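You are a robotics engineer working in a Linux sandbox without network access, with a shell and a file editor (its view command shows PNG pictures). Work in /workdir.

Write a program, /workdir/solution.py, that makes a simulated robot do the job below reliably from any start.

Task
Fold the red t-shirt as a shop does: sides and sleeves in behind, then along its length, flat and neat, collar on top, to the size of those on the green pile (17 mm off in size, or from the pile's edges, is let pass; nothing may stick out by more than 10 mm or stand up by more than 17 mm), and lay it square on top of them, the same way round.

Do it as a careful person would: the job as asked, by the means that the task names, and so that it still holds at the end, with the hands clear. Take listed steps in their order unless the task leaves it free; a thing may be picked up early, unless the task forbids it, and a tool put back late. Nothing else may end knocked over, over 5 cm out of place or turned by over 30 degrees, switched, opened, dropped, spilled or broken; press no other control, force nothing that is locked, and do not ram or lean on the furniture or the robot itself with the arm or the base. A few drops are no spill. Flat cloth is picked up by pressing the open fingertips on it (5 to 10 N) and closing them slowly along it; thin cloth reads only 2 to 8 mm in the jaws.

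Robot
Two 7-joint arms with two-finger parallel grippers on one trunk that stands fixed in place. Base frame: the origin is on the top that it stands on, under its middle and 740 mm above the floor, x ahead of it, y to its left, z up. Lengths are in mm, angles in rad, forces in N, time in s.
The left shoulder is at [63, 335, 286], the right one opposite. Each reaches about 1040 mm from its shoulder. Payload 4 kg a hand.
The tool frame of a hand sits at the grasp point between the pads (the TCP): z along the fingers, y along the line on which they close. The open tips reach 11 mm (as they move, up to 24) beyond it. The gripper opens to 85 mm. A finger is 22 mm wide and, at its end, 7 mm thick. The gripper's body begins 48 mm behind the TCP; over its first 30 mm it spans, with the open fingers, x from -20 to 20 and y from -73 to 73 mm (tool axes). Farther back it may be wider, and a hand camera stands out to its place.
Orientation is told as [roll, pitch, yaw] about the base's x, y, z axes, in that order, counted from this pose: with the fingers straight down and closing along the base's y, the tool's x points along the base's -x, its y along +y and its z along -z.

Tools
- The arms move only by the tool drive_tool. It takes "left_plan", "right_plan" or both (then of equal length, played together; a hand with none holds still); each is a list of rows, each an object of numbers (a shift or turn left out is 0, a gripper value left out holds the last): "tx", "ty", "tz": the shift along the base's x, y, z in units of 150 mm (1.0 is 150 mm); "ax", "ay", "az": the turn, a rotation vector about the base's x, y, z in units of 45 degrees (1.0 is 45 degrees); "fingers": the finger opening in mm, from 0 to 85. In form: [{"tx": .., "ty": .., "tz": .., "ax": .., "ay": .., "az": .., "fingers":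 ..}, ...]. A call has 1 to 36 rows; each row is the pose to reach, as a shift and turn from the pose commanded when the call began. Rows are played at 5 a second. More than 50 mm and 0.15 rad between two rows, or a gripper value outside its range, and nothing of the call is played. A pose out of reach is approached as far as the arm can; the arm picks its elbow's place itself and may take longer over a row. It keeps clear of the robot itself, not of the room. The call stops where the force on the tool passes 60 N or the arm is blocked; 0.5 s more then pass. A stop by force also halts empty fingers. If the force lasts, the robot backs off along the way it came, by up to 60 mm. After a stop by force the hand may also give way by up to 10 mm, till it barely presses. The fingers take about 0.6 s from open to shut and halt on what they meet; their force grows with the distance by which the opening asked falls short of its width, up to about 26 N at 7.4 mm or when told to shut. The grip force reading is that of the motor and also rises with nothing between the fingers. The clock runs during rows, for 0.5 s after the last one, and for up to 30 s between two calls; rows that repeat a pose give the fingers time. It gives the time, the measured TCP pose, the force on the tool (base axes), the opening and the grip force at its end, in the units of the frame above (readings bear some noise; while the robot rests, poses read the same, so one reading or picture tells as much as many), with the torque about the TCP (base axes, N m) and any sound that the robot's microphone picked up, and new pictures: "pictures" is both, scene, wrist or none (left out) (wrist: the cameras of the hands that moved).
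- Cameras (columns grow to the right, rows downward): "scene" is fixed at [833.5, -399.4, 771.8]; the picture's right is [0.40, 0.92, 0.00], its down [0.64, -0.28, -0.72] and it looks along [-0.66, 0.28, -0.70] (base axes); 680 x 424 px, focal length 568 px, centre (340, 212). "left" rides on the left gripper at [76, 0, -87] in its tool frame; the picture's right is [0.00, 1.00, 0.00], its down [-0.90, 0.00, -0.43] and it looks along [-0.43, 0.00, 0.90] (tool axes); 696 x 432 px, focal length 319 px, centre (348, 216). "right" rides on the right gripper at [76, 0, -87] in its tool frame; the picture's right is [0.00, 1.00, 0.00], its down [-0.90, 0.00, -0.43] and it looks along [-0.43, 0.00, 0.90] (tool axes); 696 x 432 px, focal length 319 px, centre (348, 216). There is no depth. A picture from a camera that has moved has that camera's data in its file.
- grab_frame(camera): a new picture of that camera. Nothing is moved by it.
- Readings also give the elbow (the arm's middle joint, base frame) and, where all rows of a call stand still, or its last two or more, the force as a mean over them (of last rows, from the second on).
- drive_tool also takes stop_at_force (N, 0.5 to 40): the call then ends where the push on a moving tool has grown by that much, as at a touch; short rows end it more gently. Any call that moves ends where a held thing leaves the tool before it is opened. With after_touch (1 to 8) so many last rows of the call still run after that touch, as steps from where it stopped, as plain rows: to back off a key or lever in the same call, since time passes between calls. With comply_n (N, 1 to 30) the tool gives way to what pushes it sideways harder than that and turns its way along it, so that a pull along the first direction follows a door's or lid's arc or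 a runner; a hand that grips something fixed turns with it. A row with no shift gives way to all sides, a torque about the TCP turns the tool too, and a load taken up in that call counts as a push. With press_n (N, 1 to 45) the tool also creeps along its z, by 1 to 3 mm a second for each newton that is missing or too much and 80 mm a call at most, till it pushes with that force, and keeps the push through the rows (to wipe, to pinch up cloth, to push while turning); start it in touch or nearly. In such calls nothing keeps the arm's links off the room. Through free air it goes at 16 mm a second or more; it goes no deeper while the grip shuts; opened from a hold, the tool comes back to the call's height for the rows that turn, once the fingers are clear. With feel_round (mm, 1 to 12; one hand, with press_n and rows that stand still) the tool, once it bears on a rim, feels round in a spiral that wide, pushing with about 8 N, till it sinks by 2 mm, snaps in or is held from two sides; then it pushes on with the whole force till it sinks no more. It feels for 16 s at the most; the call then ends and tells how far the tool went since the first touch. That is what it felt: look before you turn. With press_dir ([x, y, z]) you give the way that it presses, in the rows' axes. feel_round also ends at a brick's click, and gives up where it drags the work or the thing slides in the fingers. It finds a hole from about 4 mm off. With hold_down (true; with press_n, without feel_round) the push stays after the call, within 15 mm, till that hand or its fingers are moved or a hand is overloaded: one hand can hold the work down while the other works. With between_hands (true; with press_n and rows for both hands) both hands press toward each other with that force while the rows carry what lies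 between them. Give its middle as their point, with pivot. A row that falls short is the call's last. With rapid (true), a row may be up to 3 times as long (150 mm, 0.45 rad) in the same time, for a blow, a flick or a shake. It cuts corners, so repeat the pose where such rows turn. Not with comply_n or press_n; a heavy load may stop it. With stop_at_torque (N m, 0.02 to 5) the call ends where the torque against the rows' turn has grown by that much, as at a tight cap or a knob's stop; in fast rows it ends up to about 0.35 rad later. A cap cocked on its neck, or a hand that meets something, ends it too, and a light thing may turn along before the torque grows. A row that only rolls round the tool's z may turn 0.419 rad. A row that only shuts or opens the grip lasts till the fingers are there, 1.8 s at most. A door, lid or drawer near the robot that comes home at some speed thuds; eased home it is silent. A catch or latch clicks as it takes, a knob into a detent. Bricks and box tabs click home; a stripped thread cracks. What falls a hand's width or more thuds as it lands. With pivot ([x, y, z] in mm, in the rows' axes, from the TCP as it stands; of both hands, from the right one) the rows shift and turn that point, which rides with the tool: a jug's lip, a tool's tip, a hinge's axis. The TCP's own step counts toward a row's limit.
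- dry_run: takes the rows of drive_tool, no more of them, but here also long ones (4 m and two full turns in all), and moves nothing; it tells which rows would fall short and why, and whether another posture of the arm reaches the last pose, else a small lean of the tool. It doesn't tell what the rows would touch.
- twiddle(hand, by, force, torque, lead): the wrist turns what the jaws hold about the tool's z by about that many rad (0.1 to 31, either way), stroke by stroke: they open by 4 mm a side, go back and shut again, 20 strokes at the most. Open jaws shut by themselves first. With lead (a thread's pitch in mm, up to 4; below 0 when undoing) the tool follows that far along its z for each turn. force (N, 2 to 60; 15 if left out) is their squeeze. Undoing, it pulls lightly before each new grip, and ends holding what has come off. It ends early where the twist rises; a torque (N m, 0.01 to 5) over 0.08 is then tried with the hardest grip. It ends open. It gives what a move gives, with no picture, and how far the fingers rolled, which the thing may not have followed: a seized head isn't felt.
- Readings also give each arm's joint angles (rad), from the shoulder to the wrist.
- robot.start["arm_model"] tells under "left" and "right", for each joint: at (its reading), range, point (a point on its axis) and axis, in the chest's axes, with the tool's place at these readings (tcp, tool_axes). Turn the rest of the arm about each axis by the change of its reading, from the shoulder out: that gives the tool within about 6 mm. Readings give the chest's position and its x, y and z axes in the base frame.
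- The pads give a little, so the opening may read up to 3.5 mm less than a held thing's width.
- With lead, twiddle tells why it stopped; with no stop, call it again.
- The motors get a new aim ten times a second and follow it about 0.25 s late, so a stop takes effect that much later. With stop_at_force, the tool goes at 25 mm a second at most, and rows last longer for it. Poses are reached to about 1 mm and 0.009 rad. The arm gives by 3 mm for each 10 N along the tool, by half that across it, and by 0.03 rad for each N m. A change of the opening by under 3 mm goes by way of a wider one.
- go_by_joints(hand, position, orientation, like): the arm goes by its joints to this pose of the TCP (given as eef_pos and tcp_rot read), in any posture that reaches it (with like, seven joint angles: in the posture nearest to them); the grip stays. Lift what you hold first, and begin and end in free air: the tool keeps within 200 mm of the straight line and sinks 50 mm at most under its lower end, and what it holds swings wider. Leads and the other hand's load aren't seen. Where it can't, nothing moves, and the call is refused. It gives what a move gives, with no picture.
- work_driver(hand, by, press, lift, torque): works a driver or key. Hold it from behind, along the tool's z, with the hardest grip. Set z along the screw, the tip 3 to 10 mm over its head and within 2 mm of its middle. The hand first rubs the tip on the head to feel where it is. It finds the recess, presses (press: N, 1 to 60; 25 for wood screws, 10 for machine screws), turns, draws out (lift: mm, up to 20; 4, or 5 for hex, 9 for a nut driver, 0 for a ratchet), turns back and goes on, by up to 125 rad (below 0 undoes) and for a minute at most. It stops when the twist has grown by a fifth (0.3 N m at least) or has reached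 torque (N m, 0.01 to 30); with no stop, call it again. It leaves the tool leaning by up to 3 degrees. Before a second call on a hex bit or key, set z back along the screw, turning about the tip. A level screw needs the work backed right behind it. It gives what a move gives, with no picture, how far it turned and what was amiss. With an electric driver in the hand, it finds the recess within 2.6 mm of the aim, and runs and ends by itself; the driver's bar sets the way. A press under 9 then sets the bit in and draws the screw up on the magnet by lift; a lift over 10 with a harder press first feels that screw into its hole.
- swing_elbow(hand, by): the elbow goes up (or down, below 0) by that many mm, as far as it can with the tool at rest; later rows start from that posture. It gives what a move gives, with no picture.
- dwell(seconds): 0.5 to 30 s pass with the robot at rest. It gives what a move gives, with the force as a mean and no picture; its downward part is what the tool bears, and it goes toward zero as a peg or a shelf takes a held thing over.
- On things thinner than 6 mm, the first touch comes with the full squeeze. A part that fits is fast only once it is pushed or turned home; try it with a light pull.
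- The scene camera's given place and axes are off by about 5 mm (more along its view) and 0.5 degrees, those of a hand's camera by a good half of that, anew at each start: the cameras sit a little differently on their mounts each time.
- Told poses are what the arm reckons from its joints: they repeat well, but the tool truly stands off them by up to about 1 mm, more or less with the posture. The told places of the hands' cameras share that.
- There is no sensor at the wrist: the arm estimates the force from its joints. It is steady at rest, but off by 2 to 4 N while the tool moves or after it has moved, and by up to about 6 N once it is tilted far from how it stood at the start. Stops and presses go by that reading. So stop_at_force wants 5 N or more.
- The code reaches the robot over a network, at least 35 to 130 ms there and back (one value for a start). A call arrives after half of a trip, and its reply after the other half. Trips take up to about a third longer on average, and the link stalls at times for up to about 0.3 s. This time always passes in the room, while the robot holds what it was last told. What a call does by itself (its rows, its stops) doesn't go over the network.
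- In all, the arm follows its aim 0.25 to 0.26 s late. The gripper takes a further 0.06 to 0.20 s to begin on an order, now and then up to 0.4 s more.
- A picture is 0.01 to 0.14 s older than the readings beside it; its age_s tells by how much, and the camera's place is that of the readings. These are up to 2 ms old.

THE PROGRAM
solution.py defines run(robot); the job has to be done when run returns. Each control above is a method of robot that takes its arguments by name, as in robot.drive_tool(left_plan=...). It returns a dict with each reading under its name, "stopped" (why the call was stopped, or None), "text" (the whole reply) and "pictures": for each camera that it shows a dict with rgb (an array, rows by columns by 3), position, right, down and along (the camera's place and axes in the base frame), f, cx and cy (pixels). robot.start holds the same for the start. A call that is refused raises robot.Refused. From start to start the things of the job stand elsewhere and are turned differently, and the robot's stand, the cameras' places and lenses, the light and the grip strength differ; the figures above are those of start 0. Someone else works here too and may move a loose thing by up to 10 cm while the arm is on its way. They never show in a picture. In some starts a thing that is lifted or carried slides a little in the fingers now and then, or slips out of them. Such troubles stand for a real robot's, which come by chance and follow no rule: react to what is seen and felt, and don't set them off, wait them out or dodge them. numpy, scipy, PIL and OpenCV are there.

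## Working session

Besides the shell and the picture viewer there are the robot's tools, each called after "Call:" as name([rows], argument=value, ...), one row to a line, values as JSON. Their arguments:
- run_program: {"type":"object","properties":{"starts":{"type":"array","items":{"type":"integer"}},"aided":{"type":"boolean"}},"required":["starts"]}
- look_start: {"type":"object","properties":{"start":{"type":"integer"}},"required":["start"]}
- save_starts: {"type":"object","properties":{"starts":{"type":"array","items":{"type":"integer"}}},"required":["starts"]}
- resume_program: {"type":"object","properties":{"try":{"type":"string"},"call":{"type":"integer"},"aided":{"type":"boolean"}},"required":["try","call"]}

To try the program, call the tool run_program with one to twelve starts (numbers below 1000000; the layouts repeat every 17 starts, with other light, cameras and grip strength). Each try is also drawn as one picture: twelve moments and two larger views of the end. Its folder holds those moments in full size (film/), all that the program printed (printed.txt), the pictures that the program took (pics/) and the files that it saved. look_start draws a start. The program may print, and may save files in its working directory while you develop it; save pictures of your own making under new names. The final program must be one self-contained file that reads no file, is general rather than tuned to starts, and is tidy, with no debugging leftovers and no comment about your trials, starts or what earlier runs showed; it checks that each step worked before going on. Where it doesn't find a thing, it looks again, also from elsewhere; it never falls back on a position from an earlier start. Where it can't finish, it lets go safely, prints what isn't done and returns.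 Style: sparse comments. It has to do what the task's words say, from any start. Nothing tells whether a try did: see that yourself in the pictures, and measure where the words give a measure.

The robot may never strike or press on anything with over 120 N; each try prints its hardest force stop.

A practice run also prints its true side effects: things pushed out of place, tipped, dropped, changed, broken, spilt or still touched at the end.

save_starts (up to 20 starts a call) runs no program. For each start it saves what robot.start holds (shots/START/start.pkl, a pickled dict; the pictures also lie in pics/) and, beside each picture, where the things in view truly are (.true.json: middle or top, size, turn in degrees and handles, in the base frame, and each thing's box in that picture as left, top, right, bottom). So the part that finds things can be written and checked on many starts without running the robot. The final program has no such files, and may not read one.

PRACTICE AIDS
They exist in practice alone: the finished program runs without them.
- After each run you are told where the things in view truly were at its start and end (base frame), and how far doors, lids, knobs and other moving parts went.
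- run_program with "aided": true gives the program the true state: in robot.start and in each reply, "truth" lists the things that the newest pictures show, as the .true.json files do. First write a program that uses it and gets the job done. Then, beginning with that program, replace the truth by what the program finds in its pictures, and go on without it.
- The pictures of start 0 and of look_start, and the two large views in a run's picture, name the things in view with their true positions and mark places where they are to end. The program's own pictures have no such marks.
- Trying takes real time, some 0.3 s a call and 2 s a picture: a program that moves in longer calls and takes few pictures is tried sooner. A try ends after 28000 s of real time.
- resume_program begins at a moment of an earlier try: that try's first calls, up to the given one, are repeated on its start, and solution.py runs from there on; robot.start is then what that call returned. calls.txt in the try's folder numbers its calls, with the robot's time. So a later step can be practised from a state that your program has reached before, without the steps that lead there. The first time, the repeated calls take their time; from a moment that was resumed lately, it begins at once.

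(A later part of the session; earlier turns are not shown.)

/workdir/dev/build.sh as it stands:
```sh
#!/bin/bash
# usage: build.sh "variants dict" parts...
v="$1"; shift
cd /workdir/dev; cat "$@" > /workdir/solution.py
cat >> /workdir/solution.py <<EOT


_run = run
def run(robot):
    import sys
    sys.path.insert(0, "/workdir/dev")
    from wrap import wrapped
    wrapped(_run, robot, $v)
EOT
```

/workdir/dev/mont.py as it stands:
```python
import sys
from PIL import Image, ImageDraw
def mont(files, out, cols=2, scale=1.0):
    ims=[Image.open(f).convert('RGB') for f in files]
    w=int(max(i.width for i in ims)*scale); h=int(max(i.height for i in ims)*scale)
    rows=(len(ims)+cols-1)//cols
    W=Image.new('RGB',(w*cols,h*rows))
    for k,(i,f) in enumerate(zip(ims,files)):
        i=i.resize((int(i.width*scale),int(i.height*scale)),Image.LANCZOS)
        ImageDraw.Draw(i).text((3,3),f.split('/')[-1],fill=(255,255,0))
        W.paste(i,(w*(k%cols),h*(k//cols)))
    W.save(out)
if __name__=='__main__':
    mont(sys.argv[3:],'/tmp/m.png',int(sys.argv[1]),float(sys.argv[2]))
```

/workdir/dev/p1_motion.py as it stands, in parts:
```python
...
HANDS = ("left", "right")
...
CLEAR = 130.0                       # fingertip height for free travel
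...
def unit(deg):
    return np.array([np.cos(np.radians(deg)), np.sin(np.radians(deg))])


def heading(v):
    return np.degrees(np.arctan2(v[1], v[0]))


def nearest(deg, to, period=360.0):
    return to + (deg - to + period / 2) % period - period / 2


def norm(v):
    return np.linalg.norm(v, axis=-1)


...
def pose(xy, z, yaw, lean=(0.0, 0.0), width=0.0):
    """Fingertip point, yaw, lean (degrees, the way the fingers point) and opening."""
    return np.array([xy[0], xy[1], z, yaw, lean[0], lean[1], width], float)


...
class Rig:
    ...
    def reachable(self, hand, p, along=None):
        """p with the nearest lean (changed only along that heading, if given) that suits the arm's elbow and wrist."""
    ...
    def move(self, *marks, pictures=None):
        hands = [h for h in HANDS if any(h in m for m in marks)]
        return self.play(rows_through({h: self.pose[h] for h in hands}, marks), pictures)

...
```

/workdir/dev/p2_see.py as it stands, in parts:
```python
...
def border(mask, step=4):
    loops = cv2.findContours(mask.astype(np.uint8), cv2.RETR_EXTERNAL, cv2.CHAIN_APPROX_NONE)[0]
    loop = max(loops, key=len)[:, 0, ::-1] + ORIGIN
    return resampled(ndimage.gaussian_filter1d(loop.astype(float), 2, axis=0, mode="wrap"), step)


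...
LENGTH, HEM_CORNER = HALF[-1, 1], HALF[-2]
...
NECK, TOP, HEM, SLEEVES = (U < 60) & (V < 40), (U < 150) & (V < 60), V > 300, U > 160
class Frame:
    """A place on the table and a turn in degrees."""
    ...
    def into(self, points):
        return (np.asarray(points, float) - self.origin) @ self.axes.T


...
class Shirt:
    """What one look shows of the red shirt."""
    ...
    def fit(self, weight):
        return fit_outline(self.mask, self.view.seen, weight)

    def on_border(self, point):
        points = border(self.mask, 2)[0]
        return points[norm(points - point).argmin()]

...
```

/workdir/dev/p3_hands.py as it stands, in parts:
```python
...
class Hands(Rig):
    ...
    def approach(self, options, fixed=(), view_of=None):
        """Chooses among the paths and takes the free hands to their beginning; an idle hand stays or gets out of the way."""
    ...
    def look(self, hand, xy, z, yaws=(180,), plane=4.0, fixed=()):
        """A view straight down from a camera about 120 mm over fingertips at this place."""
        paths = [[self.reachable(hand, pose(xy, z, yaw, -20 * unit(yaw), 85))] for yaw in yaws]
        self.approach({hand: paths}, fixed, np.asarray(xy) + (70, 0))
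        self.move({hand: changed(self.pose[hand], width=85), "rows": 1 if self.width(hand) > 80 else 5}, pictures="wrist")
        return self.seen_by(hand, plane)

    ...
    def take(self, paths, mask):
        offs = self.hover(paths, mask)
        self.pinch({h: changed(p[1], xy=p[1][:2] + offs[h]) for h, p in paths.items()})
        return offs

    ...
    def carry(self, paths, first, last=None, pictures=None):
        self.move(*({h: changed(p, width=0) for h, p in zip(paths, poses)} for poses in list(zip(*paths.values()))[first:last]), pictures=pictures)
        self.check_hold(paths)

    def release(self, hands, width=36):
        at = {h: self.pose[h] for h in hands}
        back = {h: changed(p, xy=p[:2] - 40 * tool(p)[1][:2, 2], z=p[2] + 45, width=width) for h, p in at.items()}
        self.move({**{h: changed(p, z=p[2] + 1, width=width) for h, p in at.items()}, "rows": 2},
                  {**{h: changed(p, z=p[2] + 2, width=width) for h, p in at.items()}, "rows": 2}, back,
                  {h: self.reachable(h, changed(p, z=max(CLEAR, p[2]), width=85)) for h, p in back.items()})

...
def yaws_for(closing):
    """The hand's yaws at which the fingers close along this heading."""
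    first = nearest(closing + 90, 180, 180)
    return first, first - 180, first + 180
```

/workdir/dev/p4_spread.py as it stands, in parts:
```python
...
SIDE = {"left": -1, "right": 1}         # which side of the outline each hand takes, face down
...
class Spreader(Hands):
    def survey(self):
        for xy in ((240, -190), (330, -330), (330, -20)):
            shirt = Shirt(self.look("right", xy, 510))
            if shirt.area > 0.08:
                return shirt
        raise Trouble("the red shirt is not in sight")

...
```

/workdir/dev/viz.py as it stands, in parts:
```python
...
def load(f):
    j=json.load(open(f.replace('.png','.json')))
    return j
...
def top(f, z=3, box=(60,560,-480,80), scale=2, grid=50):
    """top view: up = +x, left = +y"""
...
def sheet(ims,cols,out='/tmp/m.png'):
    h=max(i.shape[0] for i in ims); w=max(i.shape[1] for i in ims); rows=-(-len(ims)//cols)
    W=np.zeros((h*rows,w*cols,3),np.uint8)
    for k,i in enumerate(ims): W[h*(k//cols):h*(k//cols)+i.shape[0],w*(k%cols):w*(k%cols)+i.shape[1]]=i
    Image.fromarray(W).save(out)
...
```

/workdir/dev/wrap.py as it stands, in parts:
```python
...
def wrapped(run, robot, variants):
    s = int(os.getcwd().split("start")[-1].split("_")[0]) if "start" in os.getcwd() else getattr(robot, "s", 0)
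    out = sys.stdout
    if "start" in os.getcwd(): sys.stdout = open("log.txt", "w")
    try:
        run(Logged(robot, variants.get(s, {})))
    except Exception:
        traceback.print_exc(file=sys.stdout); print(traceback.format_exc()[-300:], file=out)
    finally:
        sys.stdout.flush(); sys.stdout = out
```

View /tmp/m.png

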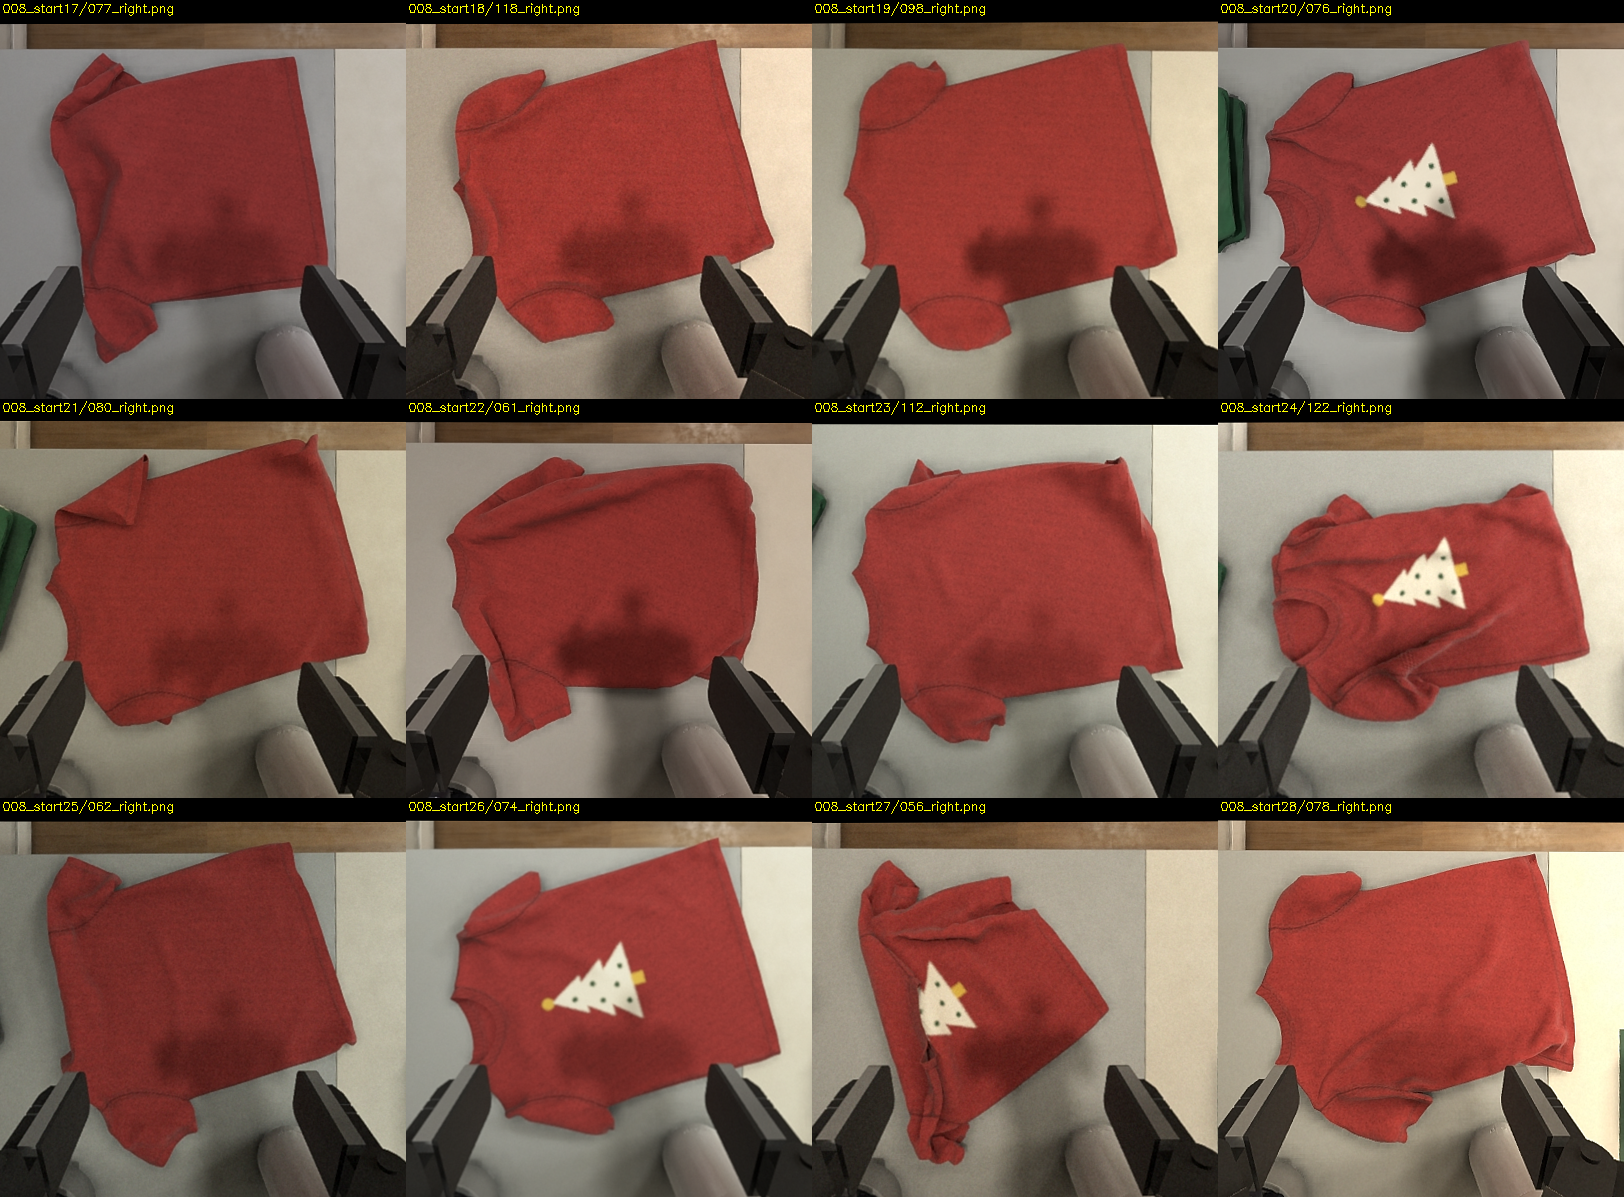

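```bash
cd /workdir/runs; cat > ../dev/surveys.py <<'E'
import sys,glob,json,re; sys.path.insert(0,'/workdir/dev')
from viz import *
def surveys(d):
    return [f for f in sorted(glob.glob(d+'/pics/*right.png')) if load(f)['position'][2]>590 and abs(load(f)['position'][1]+190)<8 and load(f)['along'][2]<-.97]
def steps(d):
    out=[];last=None
    for l in open(d+'/log.txt'):
        if l.startswith('== did'): out.append(l.split("'")[-2])
        elif l.startswith('== trouble'): out.append('trouble')
    return out
if __name__=='__main__':
    ims=[]
    for d in sys.argv[2:]:
        sv,st=surveys(d),steps(d); print(d,len(sv),st)
        for k,s in enumerate(st):
            if s==sys.argv[1] and k+1<len(sv): ims.append(top(sv[k+1],scale=.6,grid=0,box=(0,570,-500,100))[0])
    sheet(ims,4)
E
python3 ../dev/surveys.py hem 008_start*; cp /tmp/m.png /tmp/m1.png; ls 008_start19/pics/*scene.png 008_start18/pics/*scene.png | tr '\n' ' '; grep -B3 -A3 "^#38" 008_start17/log.txt | cut -c1-330
```

```text
008_start17 5 ['ends', 'shoulders', 'trouble', 'shoulders']
008_start18 7 ['ends', 'hem', 'hem', 'ends', 'hem', 'shoulders', 'shoulders']
008_start19 6 ['ends', 'ends', 'hem', 'shoulders', 'shoulders']
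008_start20 5 ['ends', 'hem', 'shoulders', 'shoulders']
008_start21 5 ['ends', 'ends', 'shoulders', 'shoulders']
008_start22 4 ['ends', 'shoulders', 'shoulders']
008_start23 7 ['ends', 'ends', 'trouble', 'ends', 'shoulders', 'shoulders']
008_start24 7 ['ends', 'ends', 'ends', 'ends', 'shoulders', 'shoulders']
008_start25 4 ['ends', 'shoulders', 'shoulders']
008_start26 5 ['ends', 'hem', 'shoulders', 'shoulders']
008_start27 7 ['ends', 'shoulders', 'trouble', 'trouble', 'trouble', 'trouble', 'trouble']
008_start28 5 ['ends', 'ends', 'shoulders', 'shoulders']
008_start18/pics/000_scene.png 008_start18/pics/038_scene.png 008_start18/pics/053_scene.png 008_start18/pics/088_scene.png 008_start18/pics/101_scene.png 008_start18/pics/113_scene.png 008_start19/pics/000_scene.png 008_start19/pics/063_scene.png 008_start19/pics/077_scene.png 008_start19/pics/090_scene.png       T [[512, -493, 47], [222, -513, 55], [170, -480, 371], [535, -415, 284]] neck [390.0, -422.0, 320.0] top 397.0 open 0.19 {}
#37 drive t178.8 r592 | l [372, -4, 34] F[1, 2, -1] w2.4/21 | r [134, -68, 34] F[0, -2, 0] w3.2/20
      T [[497, -339, 3], [191, -399, 12], [61, -90, 9], [473, -60, 4]] neck [295.0, -77.0, 2.0] top 42.0 open 0.78 {}
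#38 drive t182.8 r603 | l [366, 10, 130] F[0, 3, 0] w85.2/0 | r [130, -52, 130] F[1, 0, 0] w85.2/0 STOPPED stopped in row 7 (left hand): the arm was blocked (upper arm on something outside); the commanded pose is now the measured one !! the left upper arm leant on something, up to 22 N
      T [[497, -339, 3], [191, -399, 12], [60, -89, 9], [474, -61, 4]] neck [295.0, -76.0, 2.0] top 41.0 open 0.79 {}
== trouble a move fell short: stopped in row 7 (left hand): the arm was blocked (upper arm on something outside); the commanded pose is now the measured one
#39 drive t185.3 r604 | l [363, 12, 143] F[1, 2, 0] w74.8/0 | r [129, -47, 144] F[0, 0, -2] w80.8/0 STOPPED stopped in row 6 (left hand): the arm was blocked (upper arm on something outside); the commanded pose is now the measured one !! the left upper arm leant on something, up to 33 N
```

View /tmp/m1.png

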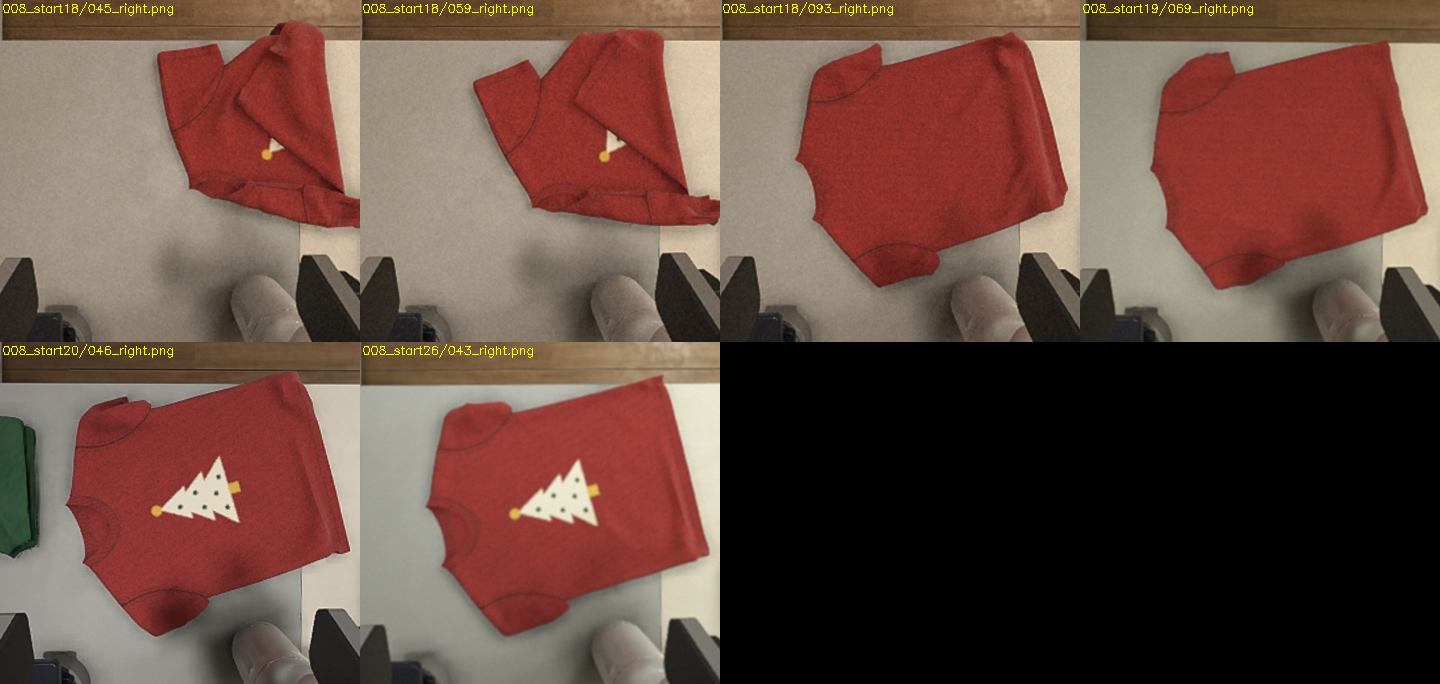

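```bash
cd /workdir/runs; grep -nE "^area" -B1 008_start26/log.txt 008_start19/log.txt 008_start20/log.txt | grep "#" | cut -c1-60; sed -n 26,31p 008_start26/calls.txt | cut -c1-150; grep -E "^#(2[0-9]) " 008_start26/log.txt | cut -c1-150; grep -E "^drift" 008_start2[0-8]/log.txt | sed 's/.*drift//; s/array//g; s/[ .]//g' | tr '\n' ' ' | cut -c1-1200
python3 - <<'E'
import json,numpy as np
for s in range(17):
    t=[x for x in json.load(open(f'/workdir/shots/{s}/pics/000_scene.true.json'))['things'] if x['name'].startswith('folded')]
    if t: print(s, t[0].get('centre'), t[0].get('yaw_deg', t[0].get('turn')), end=' | ')
print(t[0])
E
```

```text
008_start26/log.txt-3-#2 drive t6.3 r4 | r [232, -191, 532] 
008_start26/log.txt-36-#18 drive t63.2 r313 | r [232, -191, 
008_start26/log.txt-58-#29 drive t109.6 r457 | r [232, -191,
008_start26/log.txt-80-#40 drive t153.4 r582 | r [232, -191,
008_start19/log.txt-3-#2 drive t11.3 r6 | r [231, -190, 532]
008_start19/log.txt-36-#19 drive t85.9 r315 | r [231, -190, 
008_start19/log.txt-70-#37 drive t162.6 r618 | r [232, -191,
008_start19/log.txt-92-#48 drive t204.8 r736 | r [231, -191,
008_start19/log.txt-114-#59 drive t262.5 r857 | r [231, -191
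008_start20/log.txt-3-#2 drive t5.3 r3 | r [231, -191, 532] 
008_start20/log.txt-36-#19 drive t85.0 r326 | r [232, -191, 
008_start20/log.txt-58-#30 drive t131.8 r481 | r [231, -191,
008_start20/log.txt-80-#41 drive t177.9 r625 | r [231, -190,
26 101.7 s drive_tool
27 104.3 s go_by_joints
28 108.9 s go_by_joints
29 109.6 s drive_tool
30 118.0 s go_by_joints
31 123.4 s go_by_joints
#20 go_by t78.8 r338 | l [427, -64, 154] F[-1, 2, -1] w85.2/0
#21 drive t80.0 r340 | l [428, -64, 79] F[-2, 0, -2] w40.4/0 | r [470, -342, 79] F[2, 0, 0] w39.6/0 pics:right,left
#22 drive t81.3 r343 | l [430, -62, 25] F[-2, 1, 4] w40.8/0 | r [475, -344, 25] F[-1, 0, 7] w40.0/1
#23 drive t89.2 r386 | l [430, -62, 27] F[0, -3, 0] w3.6/5 | r [474, -342, 27] F[0, 3, 4] w4.0/5
#24 drive t95.0 r418 | l [378, 40, 436] F[-2, -2, -2] w3.6/5 | r [107, -39, 433] F[0, 0, 0] w4.0/5 pics:scene
#25 drive t99.3 r443 | l [489, -378, 33] F[-4, 2, -3] w3.6/4 | r [222, -470, 33] F[1, 0, 2] w4.0/6
#26 drive t101.7 r451 | l [477, -364, 152] F[-1, 0, -2] w85.2/0 | r [226, -486, 152] F[-1, 0, 0] w85.2/0
#27 go_by t104.3 r453 | l [520, 190, 324] F[0, -1, -2] w85.2/0
#28 go_by t108.9 r455 | r [231, -191, 532] F[1, 0, 2] w85.2/0
#29 drive t109.6 r457 | r [232, -191, 532] F[1, 1, 2] w85.2/0 pics:right
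{'right':([-5,0])} {'left':([-4,1])} {'left':([2,1]),'right':([2,-3])} {'left':([0,5]),'right':([1,-2])} {'left':([1,3]),'right':([-2,1])} {'right':([1,-3])} {'left':([-2,3])} {'right':([1,3])} {'left':([-2,4])} {'left':([3,4]),'right':([5,1])} {'left':([-2,3]),'right':([3,2])} {'right':([-11,2])} {'left':([3,9])} {'left':([-6,1]),'right':([2,-2])} {'left':([-13,-2]),'right':([0,2])} {'right':([-11,3])} {'left':([-5,11])} {'right':([-10,11])} {'left':([2,2])} {'right':([-1,-3])} {'right':([-7,9])} {'left':([3,1])} {'left':([3,0]),'right':([0,-3])} {'left':([-4,3]),'right':([-2,9])} {'right':([-7,1])} {'left':([-2,5])} {'right':([-5,7])} {'left':([3,-4])} {'right':([-2,-3])} {'left':([2,3])} {'right':([-2,2])} {'left':([-3,6])} {'left':([3,0]),'right':([4,-3])} {'left':([1,3]),'right':([-3,-2])} {'right':([-4,10])} {'left':([0,-1])} {'left':([7,-1]),'right':([-1,-8])} {'left':([0,2]),'right':([10,7])} {'right':([-5,4])} {'left':([1,8])} {'left':([2,3]),'right':([3,-2])} {'left':([0,3]),'right':([0,-2])} {'left':([1,3]),'right':([5,5])} {'right':([-5,4])} {'left':([2,2])} {'left':([5,1]),'right':([2,-2])} {'right':([-3,2])} {'left':([1,3])} {'right':([2,2])} {'left':([-2,2])} {'left'
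0 [302.0, 251.0, 31.0] None | 1 [326.0, 261.0, 31.0] None | 3 [326.0, 131.0, 31.0] None | 4 [328.0, 141.0, 31.0] None | 6 [375.0, 181.0, 31.0] None | 7 [268.0, 183.0, 31.0] None | 8 [303.0, 195.0, 31.0] None | 9 [324.0, 226.0, 31.0] None | 10 [322.0, 205.0, 31.0] None | 11 [301.0, 268.0, 31.0] None | 12 [273.0, 222.0, 31.0] None | 13 [377.0, 149.0, 31.0] None | 14 [308.0, 216.0, 31.0] None | 15 [329.0, 129.0, 31.0] None | 16 [345.0, 271.0, 31.0] None | {'name': 'folded t-shirt', 'centre': [345.0, 271.0, 31.0], 'size': [189.0, 229.0, 21.0], 'yaw': 85.0, 'tilt': 0, 'foot_top_z': [21.0, 42.0], 'box': [508, 249, 671, 381]}
```

```bash
cd /workdir/dev; cat > p9_exp.py <<'E'


class Exp(Spreader):
    def crease(self, shirt, spots, closing, out, ends, high, back, lean=25, w=40):
        """spots, ends: {hand: xy}; out: unit vector toward the flap."""
        options = {}
        turn = nearest(heading(ends["left"] - ends["right"]) - heading(spots["left"] - spots["right"]), 0)
        for h in HANDS:
            options[h] = []
            for yaw in yaws_for(closing):
                path = [self.reachable(h, pose(spots[h], z, yaw, width=w), yaw) for z in (CLEAR, 0)]
                top = spots[h] - back * out
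                path += [self.reachable(h, pose(spots[h] - 0.3 * back * out, 0.4 * high, yaw)), self.reachable(h, pose(top, high, yaw)), self.reachable(h, pose(top, high, yaw))]
                for t, z in ((0.35, 0.72 * high), (0.7, 0.3 * high), (0.92, 20), (1, 14)):
                    path.append(self.reachable(h, pose(top + t * (ends[h] - top), z, yaw + t * turn, -lean * t * out)))
                options[h].append(path)
        paths = self.approach(options)
        self.take(paths, shirt.mask)
        self.carry(paths, 2, 5, pictures="both")
        self.carry(paths, 5, pictures="both")
        self.release(HANDS, 30)


def run(robot):
    g = Exp(robot)
    g.var = robot.var
    shirt = g.survey()
    frame, off = shirt.fit(1.0 - 0.9 * SLEEVES)
    u, v = frame.axes
    spots = {"left": shirt.on_border(frame.out((-92, 17))) + 14 * v, "right": shirt.on_border(frame.out((-92, LENGTH))) - 14 * v}
    span = norm(spots["left"] - spots["right"])
    ends = {"right": np.array([480, -390.0]), "left": np.array([480, -390.0]) + (span + 4) * unit(95)}
    g.crease(shirt, spots, frame.turn, -u, ends, 165, 130)
    shirt = Shirt(g.look("right", (300, -190), 330))
    pts = border(shirt.mask)[0]
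    fr = Frame(ends["right"], 185)
    loc = fr.into(pts)
    far = loc[(loc[:, 0] < 30) & (loc[:, 1] < -20) & (loc[:, 1] > -span + 20)]
    k, b = np.polyfit(far[:, 1], far[:, 0], 1)
    print("far edge", k, b, np.std(far[:, 0] - k * far[:, 1] - b))
    fr = Frame(fr.out((b, 0)), 185 - np.degrees(np.arctan(k)))
    u, v = fr.axes
    loc = fr.into(pts)
    line = loc[np.abs(loc[:, 0] - 186) < 5]
    spots = {"left": fr.out((186, line[:, 1].min() + 14)), "right": fr.out((186, line[:, 1].max() - 14))}
    g.crease(shirt, spots, fr.turn, u, {h: spots[h] + 0 * u for h in HANDS}, 155, 170)
    shirt = Shirt(g.look("right", (300, -190), 330))
    g.move({"right": g.pose["right"]}, pictures="scene")
E
python3 - <<'E'
s=open('/workdir/dev/wrap.py').read()
s=s.replace('''    s = int(os.getcwd().split("start")[-1].split("_")[0]) if "start" in os.getcwd() else getattr(robot, "s", 0)''','''    import re
    m = re.search(r"start(\\d+)", os.getcwd())
    s = int(m.group(1)) if m else getattr(robot, "s", 0)''').replace('if "start" in os.getcwd(): sys','if "runs" in os.getcwd(): sys')
open('/workdir/dev/wrap.py','w').write(s)
E
./build.sh "{}" p1_motion.py p2_see.py p3_hands.py p4_spread.py p9_exp.py
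```

```text
(no output)
```

Call:
resume_program(try="008_start26", call=29, aided=true)

```text
start 26: the program ran to its end; ended at 184 s after 24 calls; force stops 0; side effects: none; picture: runs/009_start26/film.png
truly, at the start (base frame, mm): red t-shirt middle [282.0, -39.0, 26.0], its own corners (two of the hem, then the upper outer ends) [[265.0, -30.0, 1.0], [291.0, -92.0, 1.0], [308.0, -130.0, 5.0], [226.0, 42.0, 1.0]], the middle of its top edge [267.0, -153.0, 1.0], 24% lying open; folded t-shirt middle [324.0, 226.0, 31.0], turned 85.0 degrees; folded t-shirt middle [314.0, 228.0, 10.0], turned 82.0 degrees; battery cover middle [147.0, -550.0, 16.0], turned 180.0 degrees
truly, at the end (base frame, mm): red t-shirt middle [372.0, -189.0, 8.0], its own corners (two of the hem, then the upper outer ends) [[337.0, -421.0, 2.0], [439.0, -406.0, 2.0], [325.0, -74.0, 2.0], [385.0, -72.0, 17.0]], the middle of its top edge [342.0, 2.0, 2.0], 55% lying open; folded t-shirt middle [324.0, 226.0, 31.0], turned 85.0 degrees; folded t-shirt middle [314.0, 228.0, 10.0], turned 82.0 degrees
```

```bash
cd /workdir/runs/009_start26; grep -v "^approach" log.txt | cut -c1-170; ls pics/*.png | tr '\n' ' '
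```

```text
#1 drive t110.4 r1 | r [232, -191, 532] F[1, 1, 2] w85.2/0 pics:right
#2 go_by t114.2 r4 | l [357, -36, 154] F[-1, 0, -1] w85.2/0
      T [[214, -475, 12], [510, -405, 3], [443, -103, 1], [123, -164, 1]] neck [254.0, -35.0, 2.0] top 31.0 open 0.92 {}
#3 go_by t118.3 r6 | r [449, -408, 154] F[0, 1, 3] w85.2/0
#4 drive t119.4 r8 | l [357, -36, 78] F[-1, 1, -1] w40.4/0 | r [448, -407, 79] F[0, 1, 0] w40.4/0 pics:right,left
drift {'left': array([0., 3.]), 'right': array([ 0., -3.])}
#5 drive t120.8 r10 | l [358, -34, 25] F[-1, 1, 4] w40.8/0 | r [450, -411, 25] F[-1, 0, 6] w40.4/0
      T [[214, -475, 12], [509, -405, 3], [443, -103, 1], [123, -164, 1]] neck [254.0, -35.0, 2.0] top 31.0 open 0.92 {}
#6 drive t128.9 r40 | l [358, -34, 27] F[0, 0, 1] w3.2/24 | r [450, -410, 27] F[0, 1, 5] w6.4/2
      T [[230, -474, 7], [493, -412, 2], [443, -102, 1], [126, -166, 1]] neck [268.0, -32.0, 2.0] top 31.0 open 0.88 {}
#7 drive t130.8 r51 | l [232, -70, 189] F[-1, 0, -2] w3.2/24 | r [323, -441, 188] F[0, 0, 1] w3.6/24 pics:scene,right,left
      T [[227, -475, 11], [332, -451, 118], [264, -110, 27], [126, -166, 1]] neck [214.0, -50.0, 73.0] top 177.0 open 0.41 {}
#8 drive t133.3 r66 | l [456, -2, 36] F[-3, 2, -1] w3.2/24 | r [490, -387, 35] F[1, -1, 4] w3.6/24 pics:scene,right,left
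      T [[250, -427, 5], [443, -406, 3], [331, -77, 3], [150, -124, 2]] neck [353.0, 5.0, 2.0] top 25.0 open 0.77 {}
#9 drive t135.9 r74 | l [473, 2, 152] F[-1, 1, -2] w85.2/0 | r [506, -383, 152] F[0, 2, 0] w84.8/0
      T [[250, -427, 5], [443, -406, 3], [331, -77, 2], [150, -124, 2]] neck [352.0, 5.0, 2.0] top 24.0 open 0.77 {}
#10 go_by t139.4 r75 | r [291, -190, 353] F[0, 0, 0] w84.8/0
#11 go_by t142.3 r77 | l [520, 190, 324] F[-2, 0, -2] w85.2/0
#12 drive t143.1 r78 | r [292, -190, 353] F[1, 1, 1] w84.8/0 pics:right
far edge 0.009504124951752263 -8.823652210032567 1.3686436660680925
#13 go_by t147.0 r82 | l [274, -18, 154] F[0, 1, -1] w85.2/0
#14 go_by t153.2 r85 | r [304, -412, 154] F[0, 1, 2] w84.8/0
#15 drive t154.3 r87 | l [273, -18, 79] F[-2, 0, 0] w39.6/0 | r [304, -414, 79] F[-1, 1, 2] w40.0/0 pics:right,left
drift {'left': array([-2.,  2.]), 'right': array([ 0., -3.])}
#16 drive t156.3 r93 | l [272, -16, 25] F[-2, 0, 3] w40.0/0 | r [305, -418, 26] F[1, 1, 10] w40.4/1
      T [[252, -427, 5], [442, -406, 3], [331, -77, 2], [150, -124, 2]] neck [352.0, 5.0, 2.0] top 24.0 open 0.77 {}
#17 drive t163.8 r122 | l [272, -17, 26] F[-2, -1, 1] w3.6/24 | r [304, -418, 28] F[-1, 0, 9] w6.4/2
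      T [[269, -430, 5], [439, -407, 1], [327, -76, 1], [153, -112, 4]] neck [337.0, 4.0, 2.0] top 24.0 open 0.74 {}
#18 drive t165.8 r135 | l [443, -4, 179] F[-3, 0, -2] w3.2/23 | r [473, -399, 179] F[-1, -1, 2] w3.2/24 pics:scene,right,left
      T [[459, -412, 116], [438, -406, 2], [328, -75, 3], [406, -74, 22]] neck [441.0, 12.0, 84.0] top 171.0 open 0.25 {}
#19 drive t168.0 r152 | l [263, -19, 36] F[0, 0, 0] w3.2/24 | r [301, -419, 37] F[0, 2, 2] w3.2/24 pics:scene,right,left
      T [[335, -419, 2], [438, -406, 1], [325, -74, 2], [384, -72, 17]] neck [340.0, 3.0, 2.0] top 30.0 open 0.55 {}
#20 drive t170.8 r161 | l [246, -20, 152] F[-2, 0, -1] w85.2/0 | r [296, -431, 152] F[0, 0, 0] w84.8/0
      T [[337, -421, 2], [439, -406, 2], [325, -74, 2], [385, -72, 17]] neck [342.0, 2.0, 2.0] top 28.0 open 0.55 {}
#21 go_by t178.1 r165 | r [292, -190, 353] F[2, -1, 3] w84.8/0
#22 go_by t181.8 r168 | l [520, 190, 324] F[-2, -1, -2] w85.2/0
#23 drive t182.6 r169 | r [292, -190, 352] F[1, 0, 0] w84.8/0 pics:right
#24 drive t183.5 r170 | r [292, -190, 353] F[1, 0, -1] w84.8/0 pics:scene
pics/045_right.png pics/046_right.png pics/050_left.png pics/050_right.png pics/054_left.png pics/054_right.png pics/054_scene.png pics/055_left.png pics/055_right.png pics/055_scene.png pics/060_right.png pics/064_left.png pics/064_right.png pics/068_left.png pics/068_right.png pics/068_scene.png pics/069_left.png pics/069_right.png pics/069_scene.png pics/074_right.png pics/075_scene.png 
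```

```bash
cd /workdir/runs/009_start26/pics; python3 ../../../dev/mont.py 3 0.75 054_scene.png 055_scene.png 060_right.png 068_scene.png 074_right.png 075_scene.png
```

```text
(no output)
```

View /tmp/m.png

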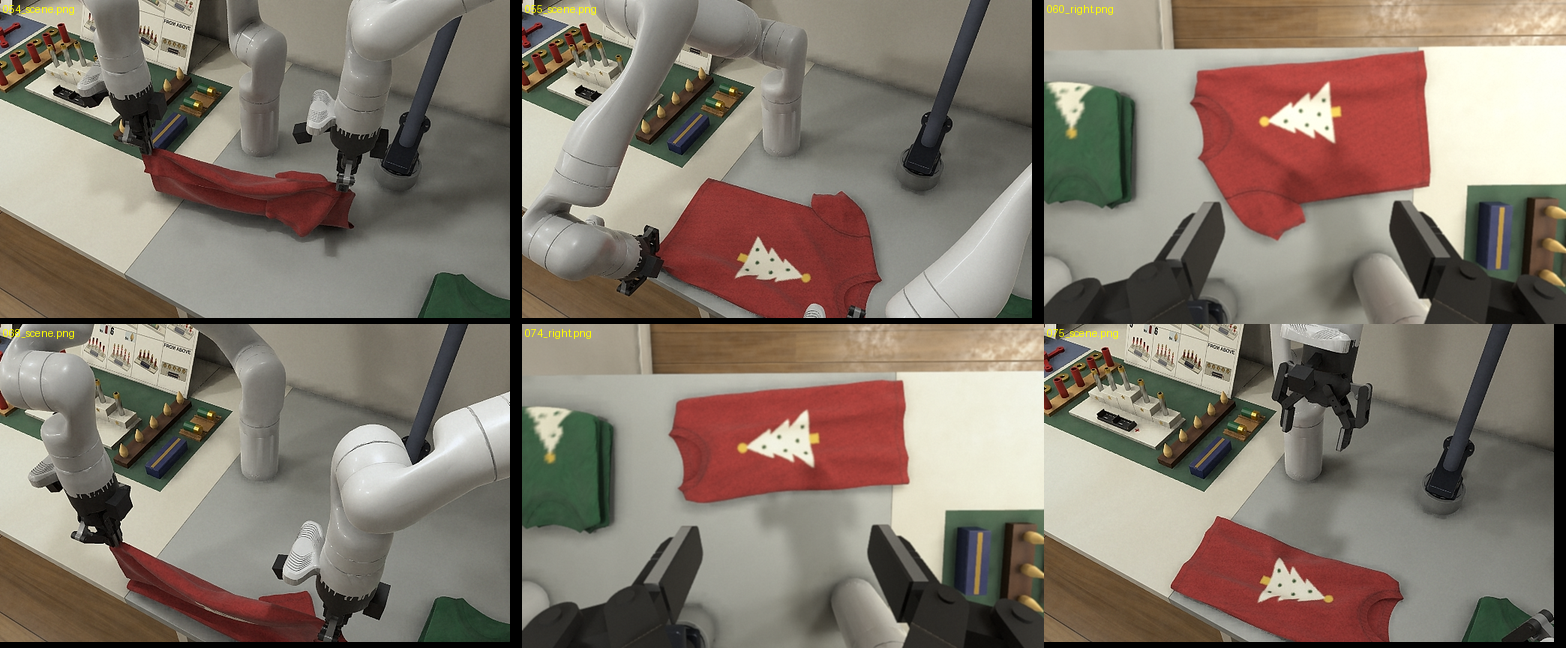

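```bash
cd /workdir/dev; cat > p9_exp.py <<'E'


class Exp(Spreader):
    pass


def run(robot):
    g = Exp(robot)
    g.var = robot.var
    shirt = Shirt(g.look("right", (300, -190), 330))
    pts = border(shirt.mask, 2)[0]
    (cx, cy), _, ang = cv2.minAreaRect(pts.astype(np.float32))
    fr = Frame((cx, cy), nearest(ang, 185, 90))
    u, v = fr.axes
    loc = fr.into(pts)
    print("strip", loc.min(0), loc.max(0), fr.turn)
    at = loc[:, 1].min() + 232
    line = loc[np.abs(loc[:, 1] - at) < 15]
    spots = {"left": fr.out((line[:, 0].min() + 14, at)), "right": fr.out((line[:, 0].max() - 14, at))}
    span = norm(spots["left"] - spots["right"])
    pile = Frame((324, 226), 85 + 180)     # u toward the right hand, v from the collar to the fold
    mid = (spots["left"] + spots["right"]) / 2
    a0, a1 = fr.turn - 180, pile.turn - 180
    end = pile.out((0, 114.5 - 12))
    f = pile.axes[1]
    stations = [(mid, 60, a0, 0), (mid, 170, a0, 0), (mid, 290, a0, 0), (mid + (-20, 120), 290, (a0 + a1) / 2, 0), (end - 235 * f, 290, a1, 0), (end - 235 * f, 262, a1, 0),
                (end - 185 * f, 232, a1, 0), (end - 120 * f, 160, a1, 10), (end - 50 * f, 92, a1, 20), (end - 15 * f, 68, a1, 25), (end, 62, a1, 25)]
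    options = {}
    for h in HANDS:
        options[h] = []
        for yaw in yaws_for(fr.turn + 90):
            path = [g.reachable(h, pose(spots[h], z, yaw, width=44), yaw) for z in (CLEAR, 3)]
            path += [g.reachable(h, pose(c - SIDE[h] * span / 2 * unit(a), z, yaw + a - a0, -lean * f)) for c, z, a, lean in stations]
            options[h].append(path)
    paths = g.approach(options)
    print(paths["left"][-1], paths["right"][-1])
    g.take(paths, shirt.mask)
    g.carry(paths, 2, 4, pictures="both")
    g.carry(paths, 4, 7, pictures="both")
    g.carry(paths, 7, 10, pictures="both")
    g.carry(paths, 10, pictures="both")
    g.release(HANDS, 34)
    g.look("left", pile.origin - (60, 0), 250)
    g.move({"left": g.pose["left"]}, pictures="scene")
E
./build.sh "{}" p1_motion.py p2_see.py p3_hands.py p4_spread.py p9_exp.py; tail -3 ../runs/009_start26/calls.txt
```

```text
51 181.8 s go_by_joints
52 182.6 s drive_tool
53 183.5 s drive_tool
```

```bash
cd /workdir; ls; ls dev; ls runs; wc -l dev/*.py; cat dev/p9_exp.py
```

```text
dev
pics
runs
shots
solution.py
start0
__pycache__
base.py
build.sh
diag.py
kin.py
lib.py
mock.py
mont.py
p1_motion.py
p2_see.py
p3_exp.py
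p3_hands.py
p4_spread.py
p9_exp.py
sumlog.sh
surveys.py
t1.py
t2.py
t3.py
t4.py
viz.py
wrap.py
002_start7
003_start0
004_start7
005_start0
005_start12
005_start16
005_start7
006_start1
006_start10
006_start11
006_start13
006_start14
006_start2
006_start3
006_start4
006_start5
006_start6
006_start8
006_start9
007_start12
007_start14
007_start16
007_start2
007_start4
007_start6
007_start7
007_start9
008_start17
008_start18
008_start19
008_start20
008_start21
008_start22
008_start23
008_start24
008_start25
008_start26
008_start27
008_start28
009_start26
  162 dev/base.py
   18 dev/diag.py
   52 dev/kin.py
  548 dev/lib.py
   64 dev/mock.py
   14 dev/mont.py
  342 dev/p1_motion.py
  214 dev/p2_see.py
  115 dev/p3_exp.py
   95 dev/p3_hands.py
  116 dev/p4_spread.py
   44 dev/p9_exp.py
   17 dev/surveys.py
   17 dev/t1.py
   14 dev/t2.py
   15 dev/t3.py
   17 dev/t4.py
   34 dev/viz.py
   45 dev/wrap.py
 1943 total


class Exp(Spreader):
    pass


def run(robot):
    g = Exp(robot)
    g.var = robot.var
    shirt = Shirt(g.look("right", (300, -190), 330))
    pts = border(shirt.mask, 2)[0]
    (cx, cy), _, ang = cv2.minAreaRect(pts.astype(np.float32))
    fr = Frame((cx, cy), nearest(ang, 185, 90))
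    u, v = fr.axes
    loc = fr.into(pts)
    print("strip", loc.min(0), loc.max(0), fr.turn)
    at = loc[:, 1].min() + 232
    line = loc[np.abs(loc[:, 1] - at) < 15]
    spots = {"left": fr.out((line[:, 0].min() + 14, at)), "right": fr.out((line[:, 0].max() - 14, at))}
    span = norm(spots["left"] - spots["right"])
    pile = Frame((324, 226), 85 + 180)     # u toward the right hand, v from the collar to the fold
    mid = (spots["left"] + spots["right"]) / 2
    a0, a1 = fr.turn - 180, pile.turn - 180
    end = pile.out((0, 114.5 - 12))
    f = pile.axes[1]
    stations = [(mid, 60, a0, 0), (mid, 170, a0, 0), (mid, 290, a0, 0), (mid + (-20, 120), 290, (a0 + a1) / 2, 0), (end - 235 * f, 290, a1, 0), (end - 235 * f, 262, a1, 0),
                (end - 185 * f, 232, a1, 0), (end - 120 * f, 160, a1, 10), (end - 50 * f, 92, a1, 20), (end - 15 * f, 68, a1, 25), (end, 62, a1, 25)]
    options = {}
    for h in HANDS:
        options[h] = []
        for yaw in yaws_for(fr.turn + 90):
            path = [g.reachable(h, pose(spots[h], z, yaw, width=44), yaw) for z in (CLEAR, 3)]
            path += [g.reachable(h, pose(c - SIDE[h] * span / 2 * unit(a), z, yaw + a - a0, -lean * f)) for c, z, a, lean in stations]
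            options[h].append(path)
    paths = g.approach(options)
    print(paths["left"][-1], paths["right"][-1])
    g.take(paths, shirt.mask)
    g.carry(paths, 2, 4, pictures="both")
    g.carry(paths, 4, 7, pictures="both")
    g.carry(paths, 7, 10, pictures="both")
    g.carry(paths, 10, pictures="both")
    g.release(HANDS, 34)
    g.look("left", pile.origin - (60, 0), 250)
    g.move({"left": g.pose["left"]}, pictures="scene")
```

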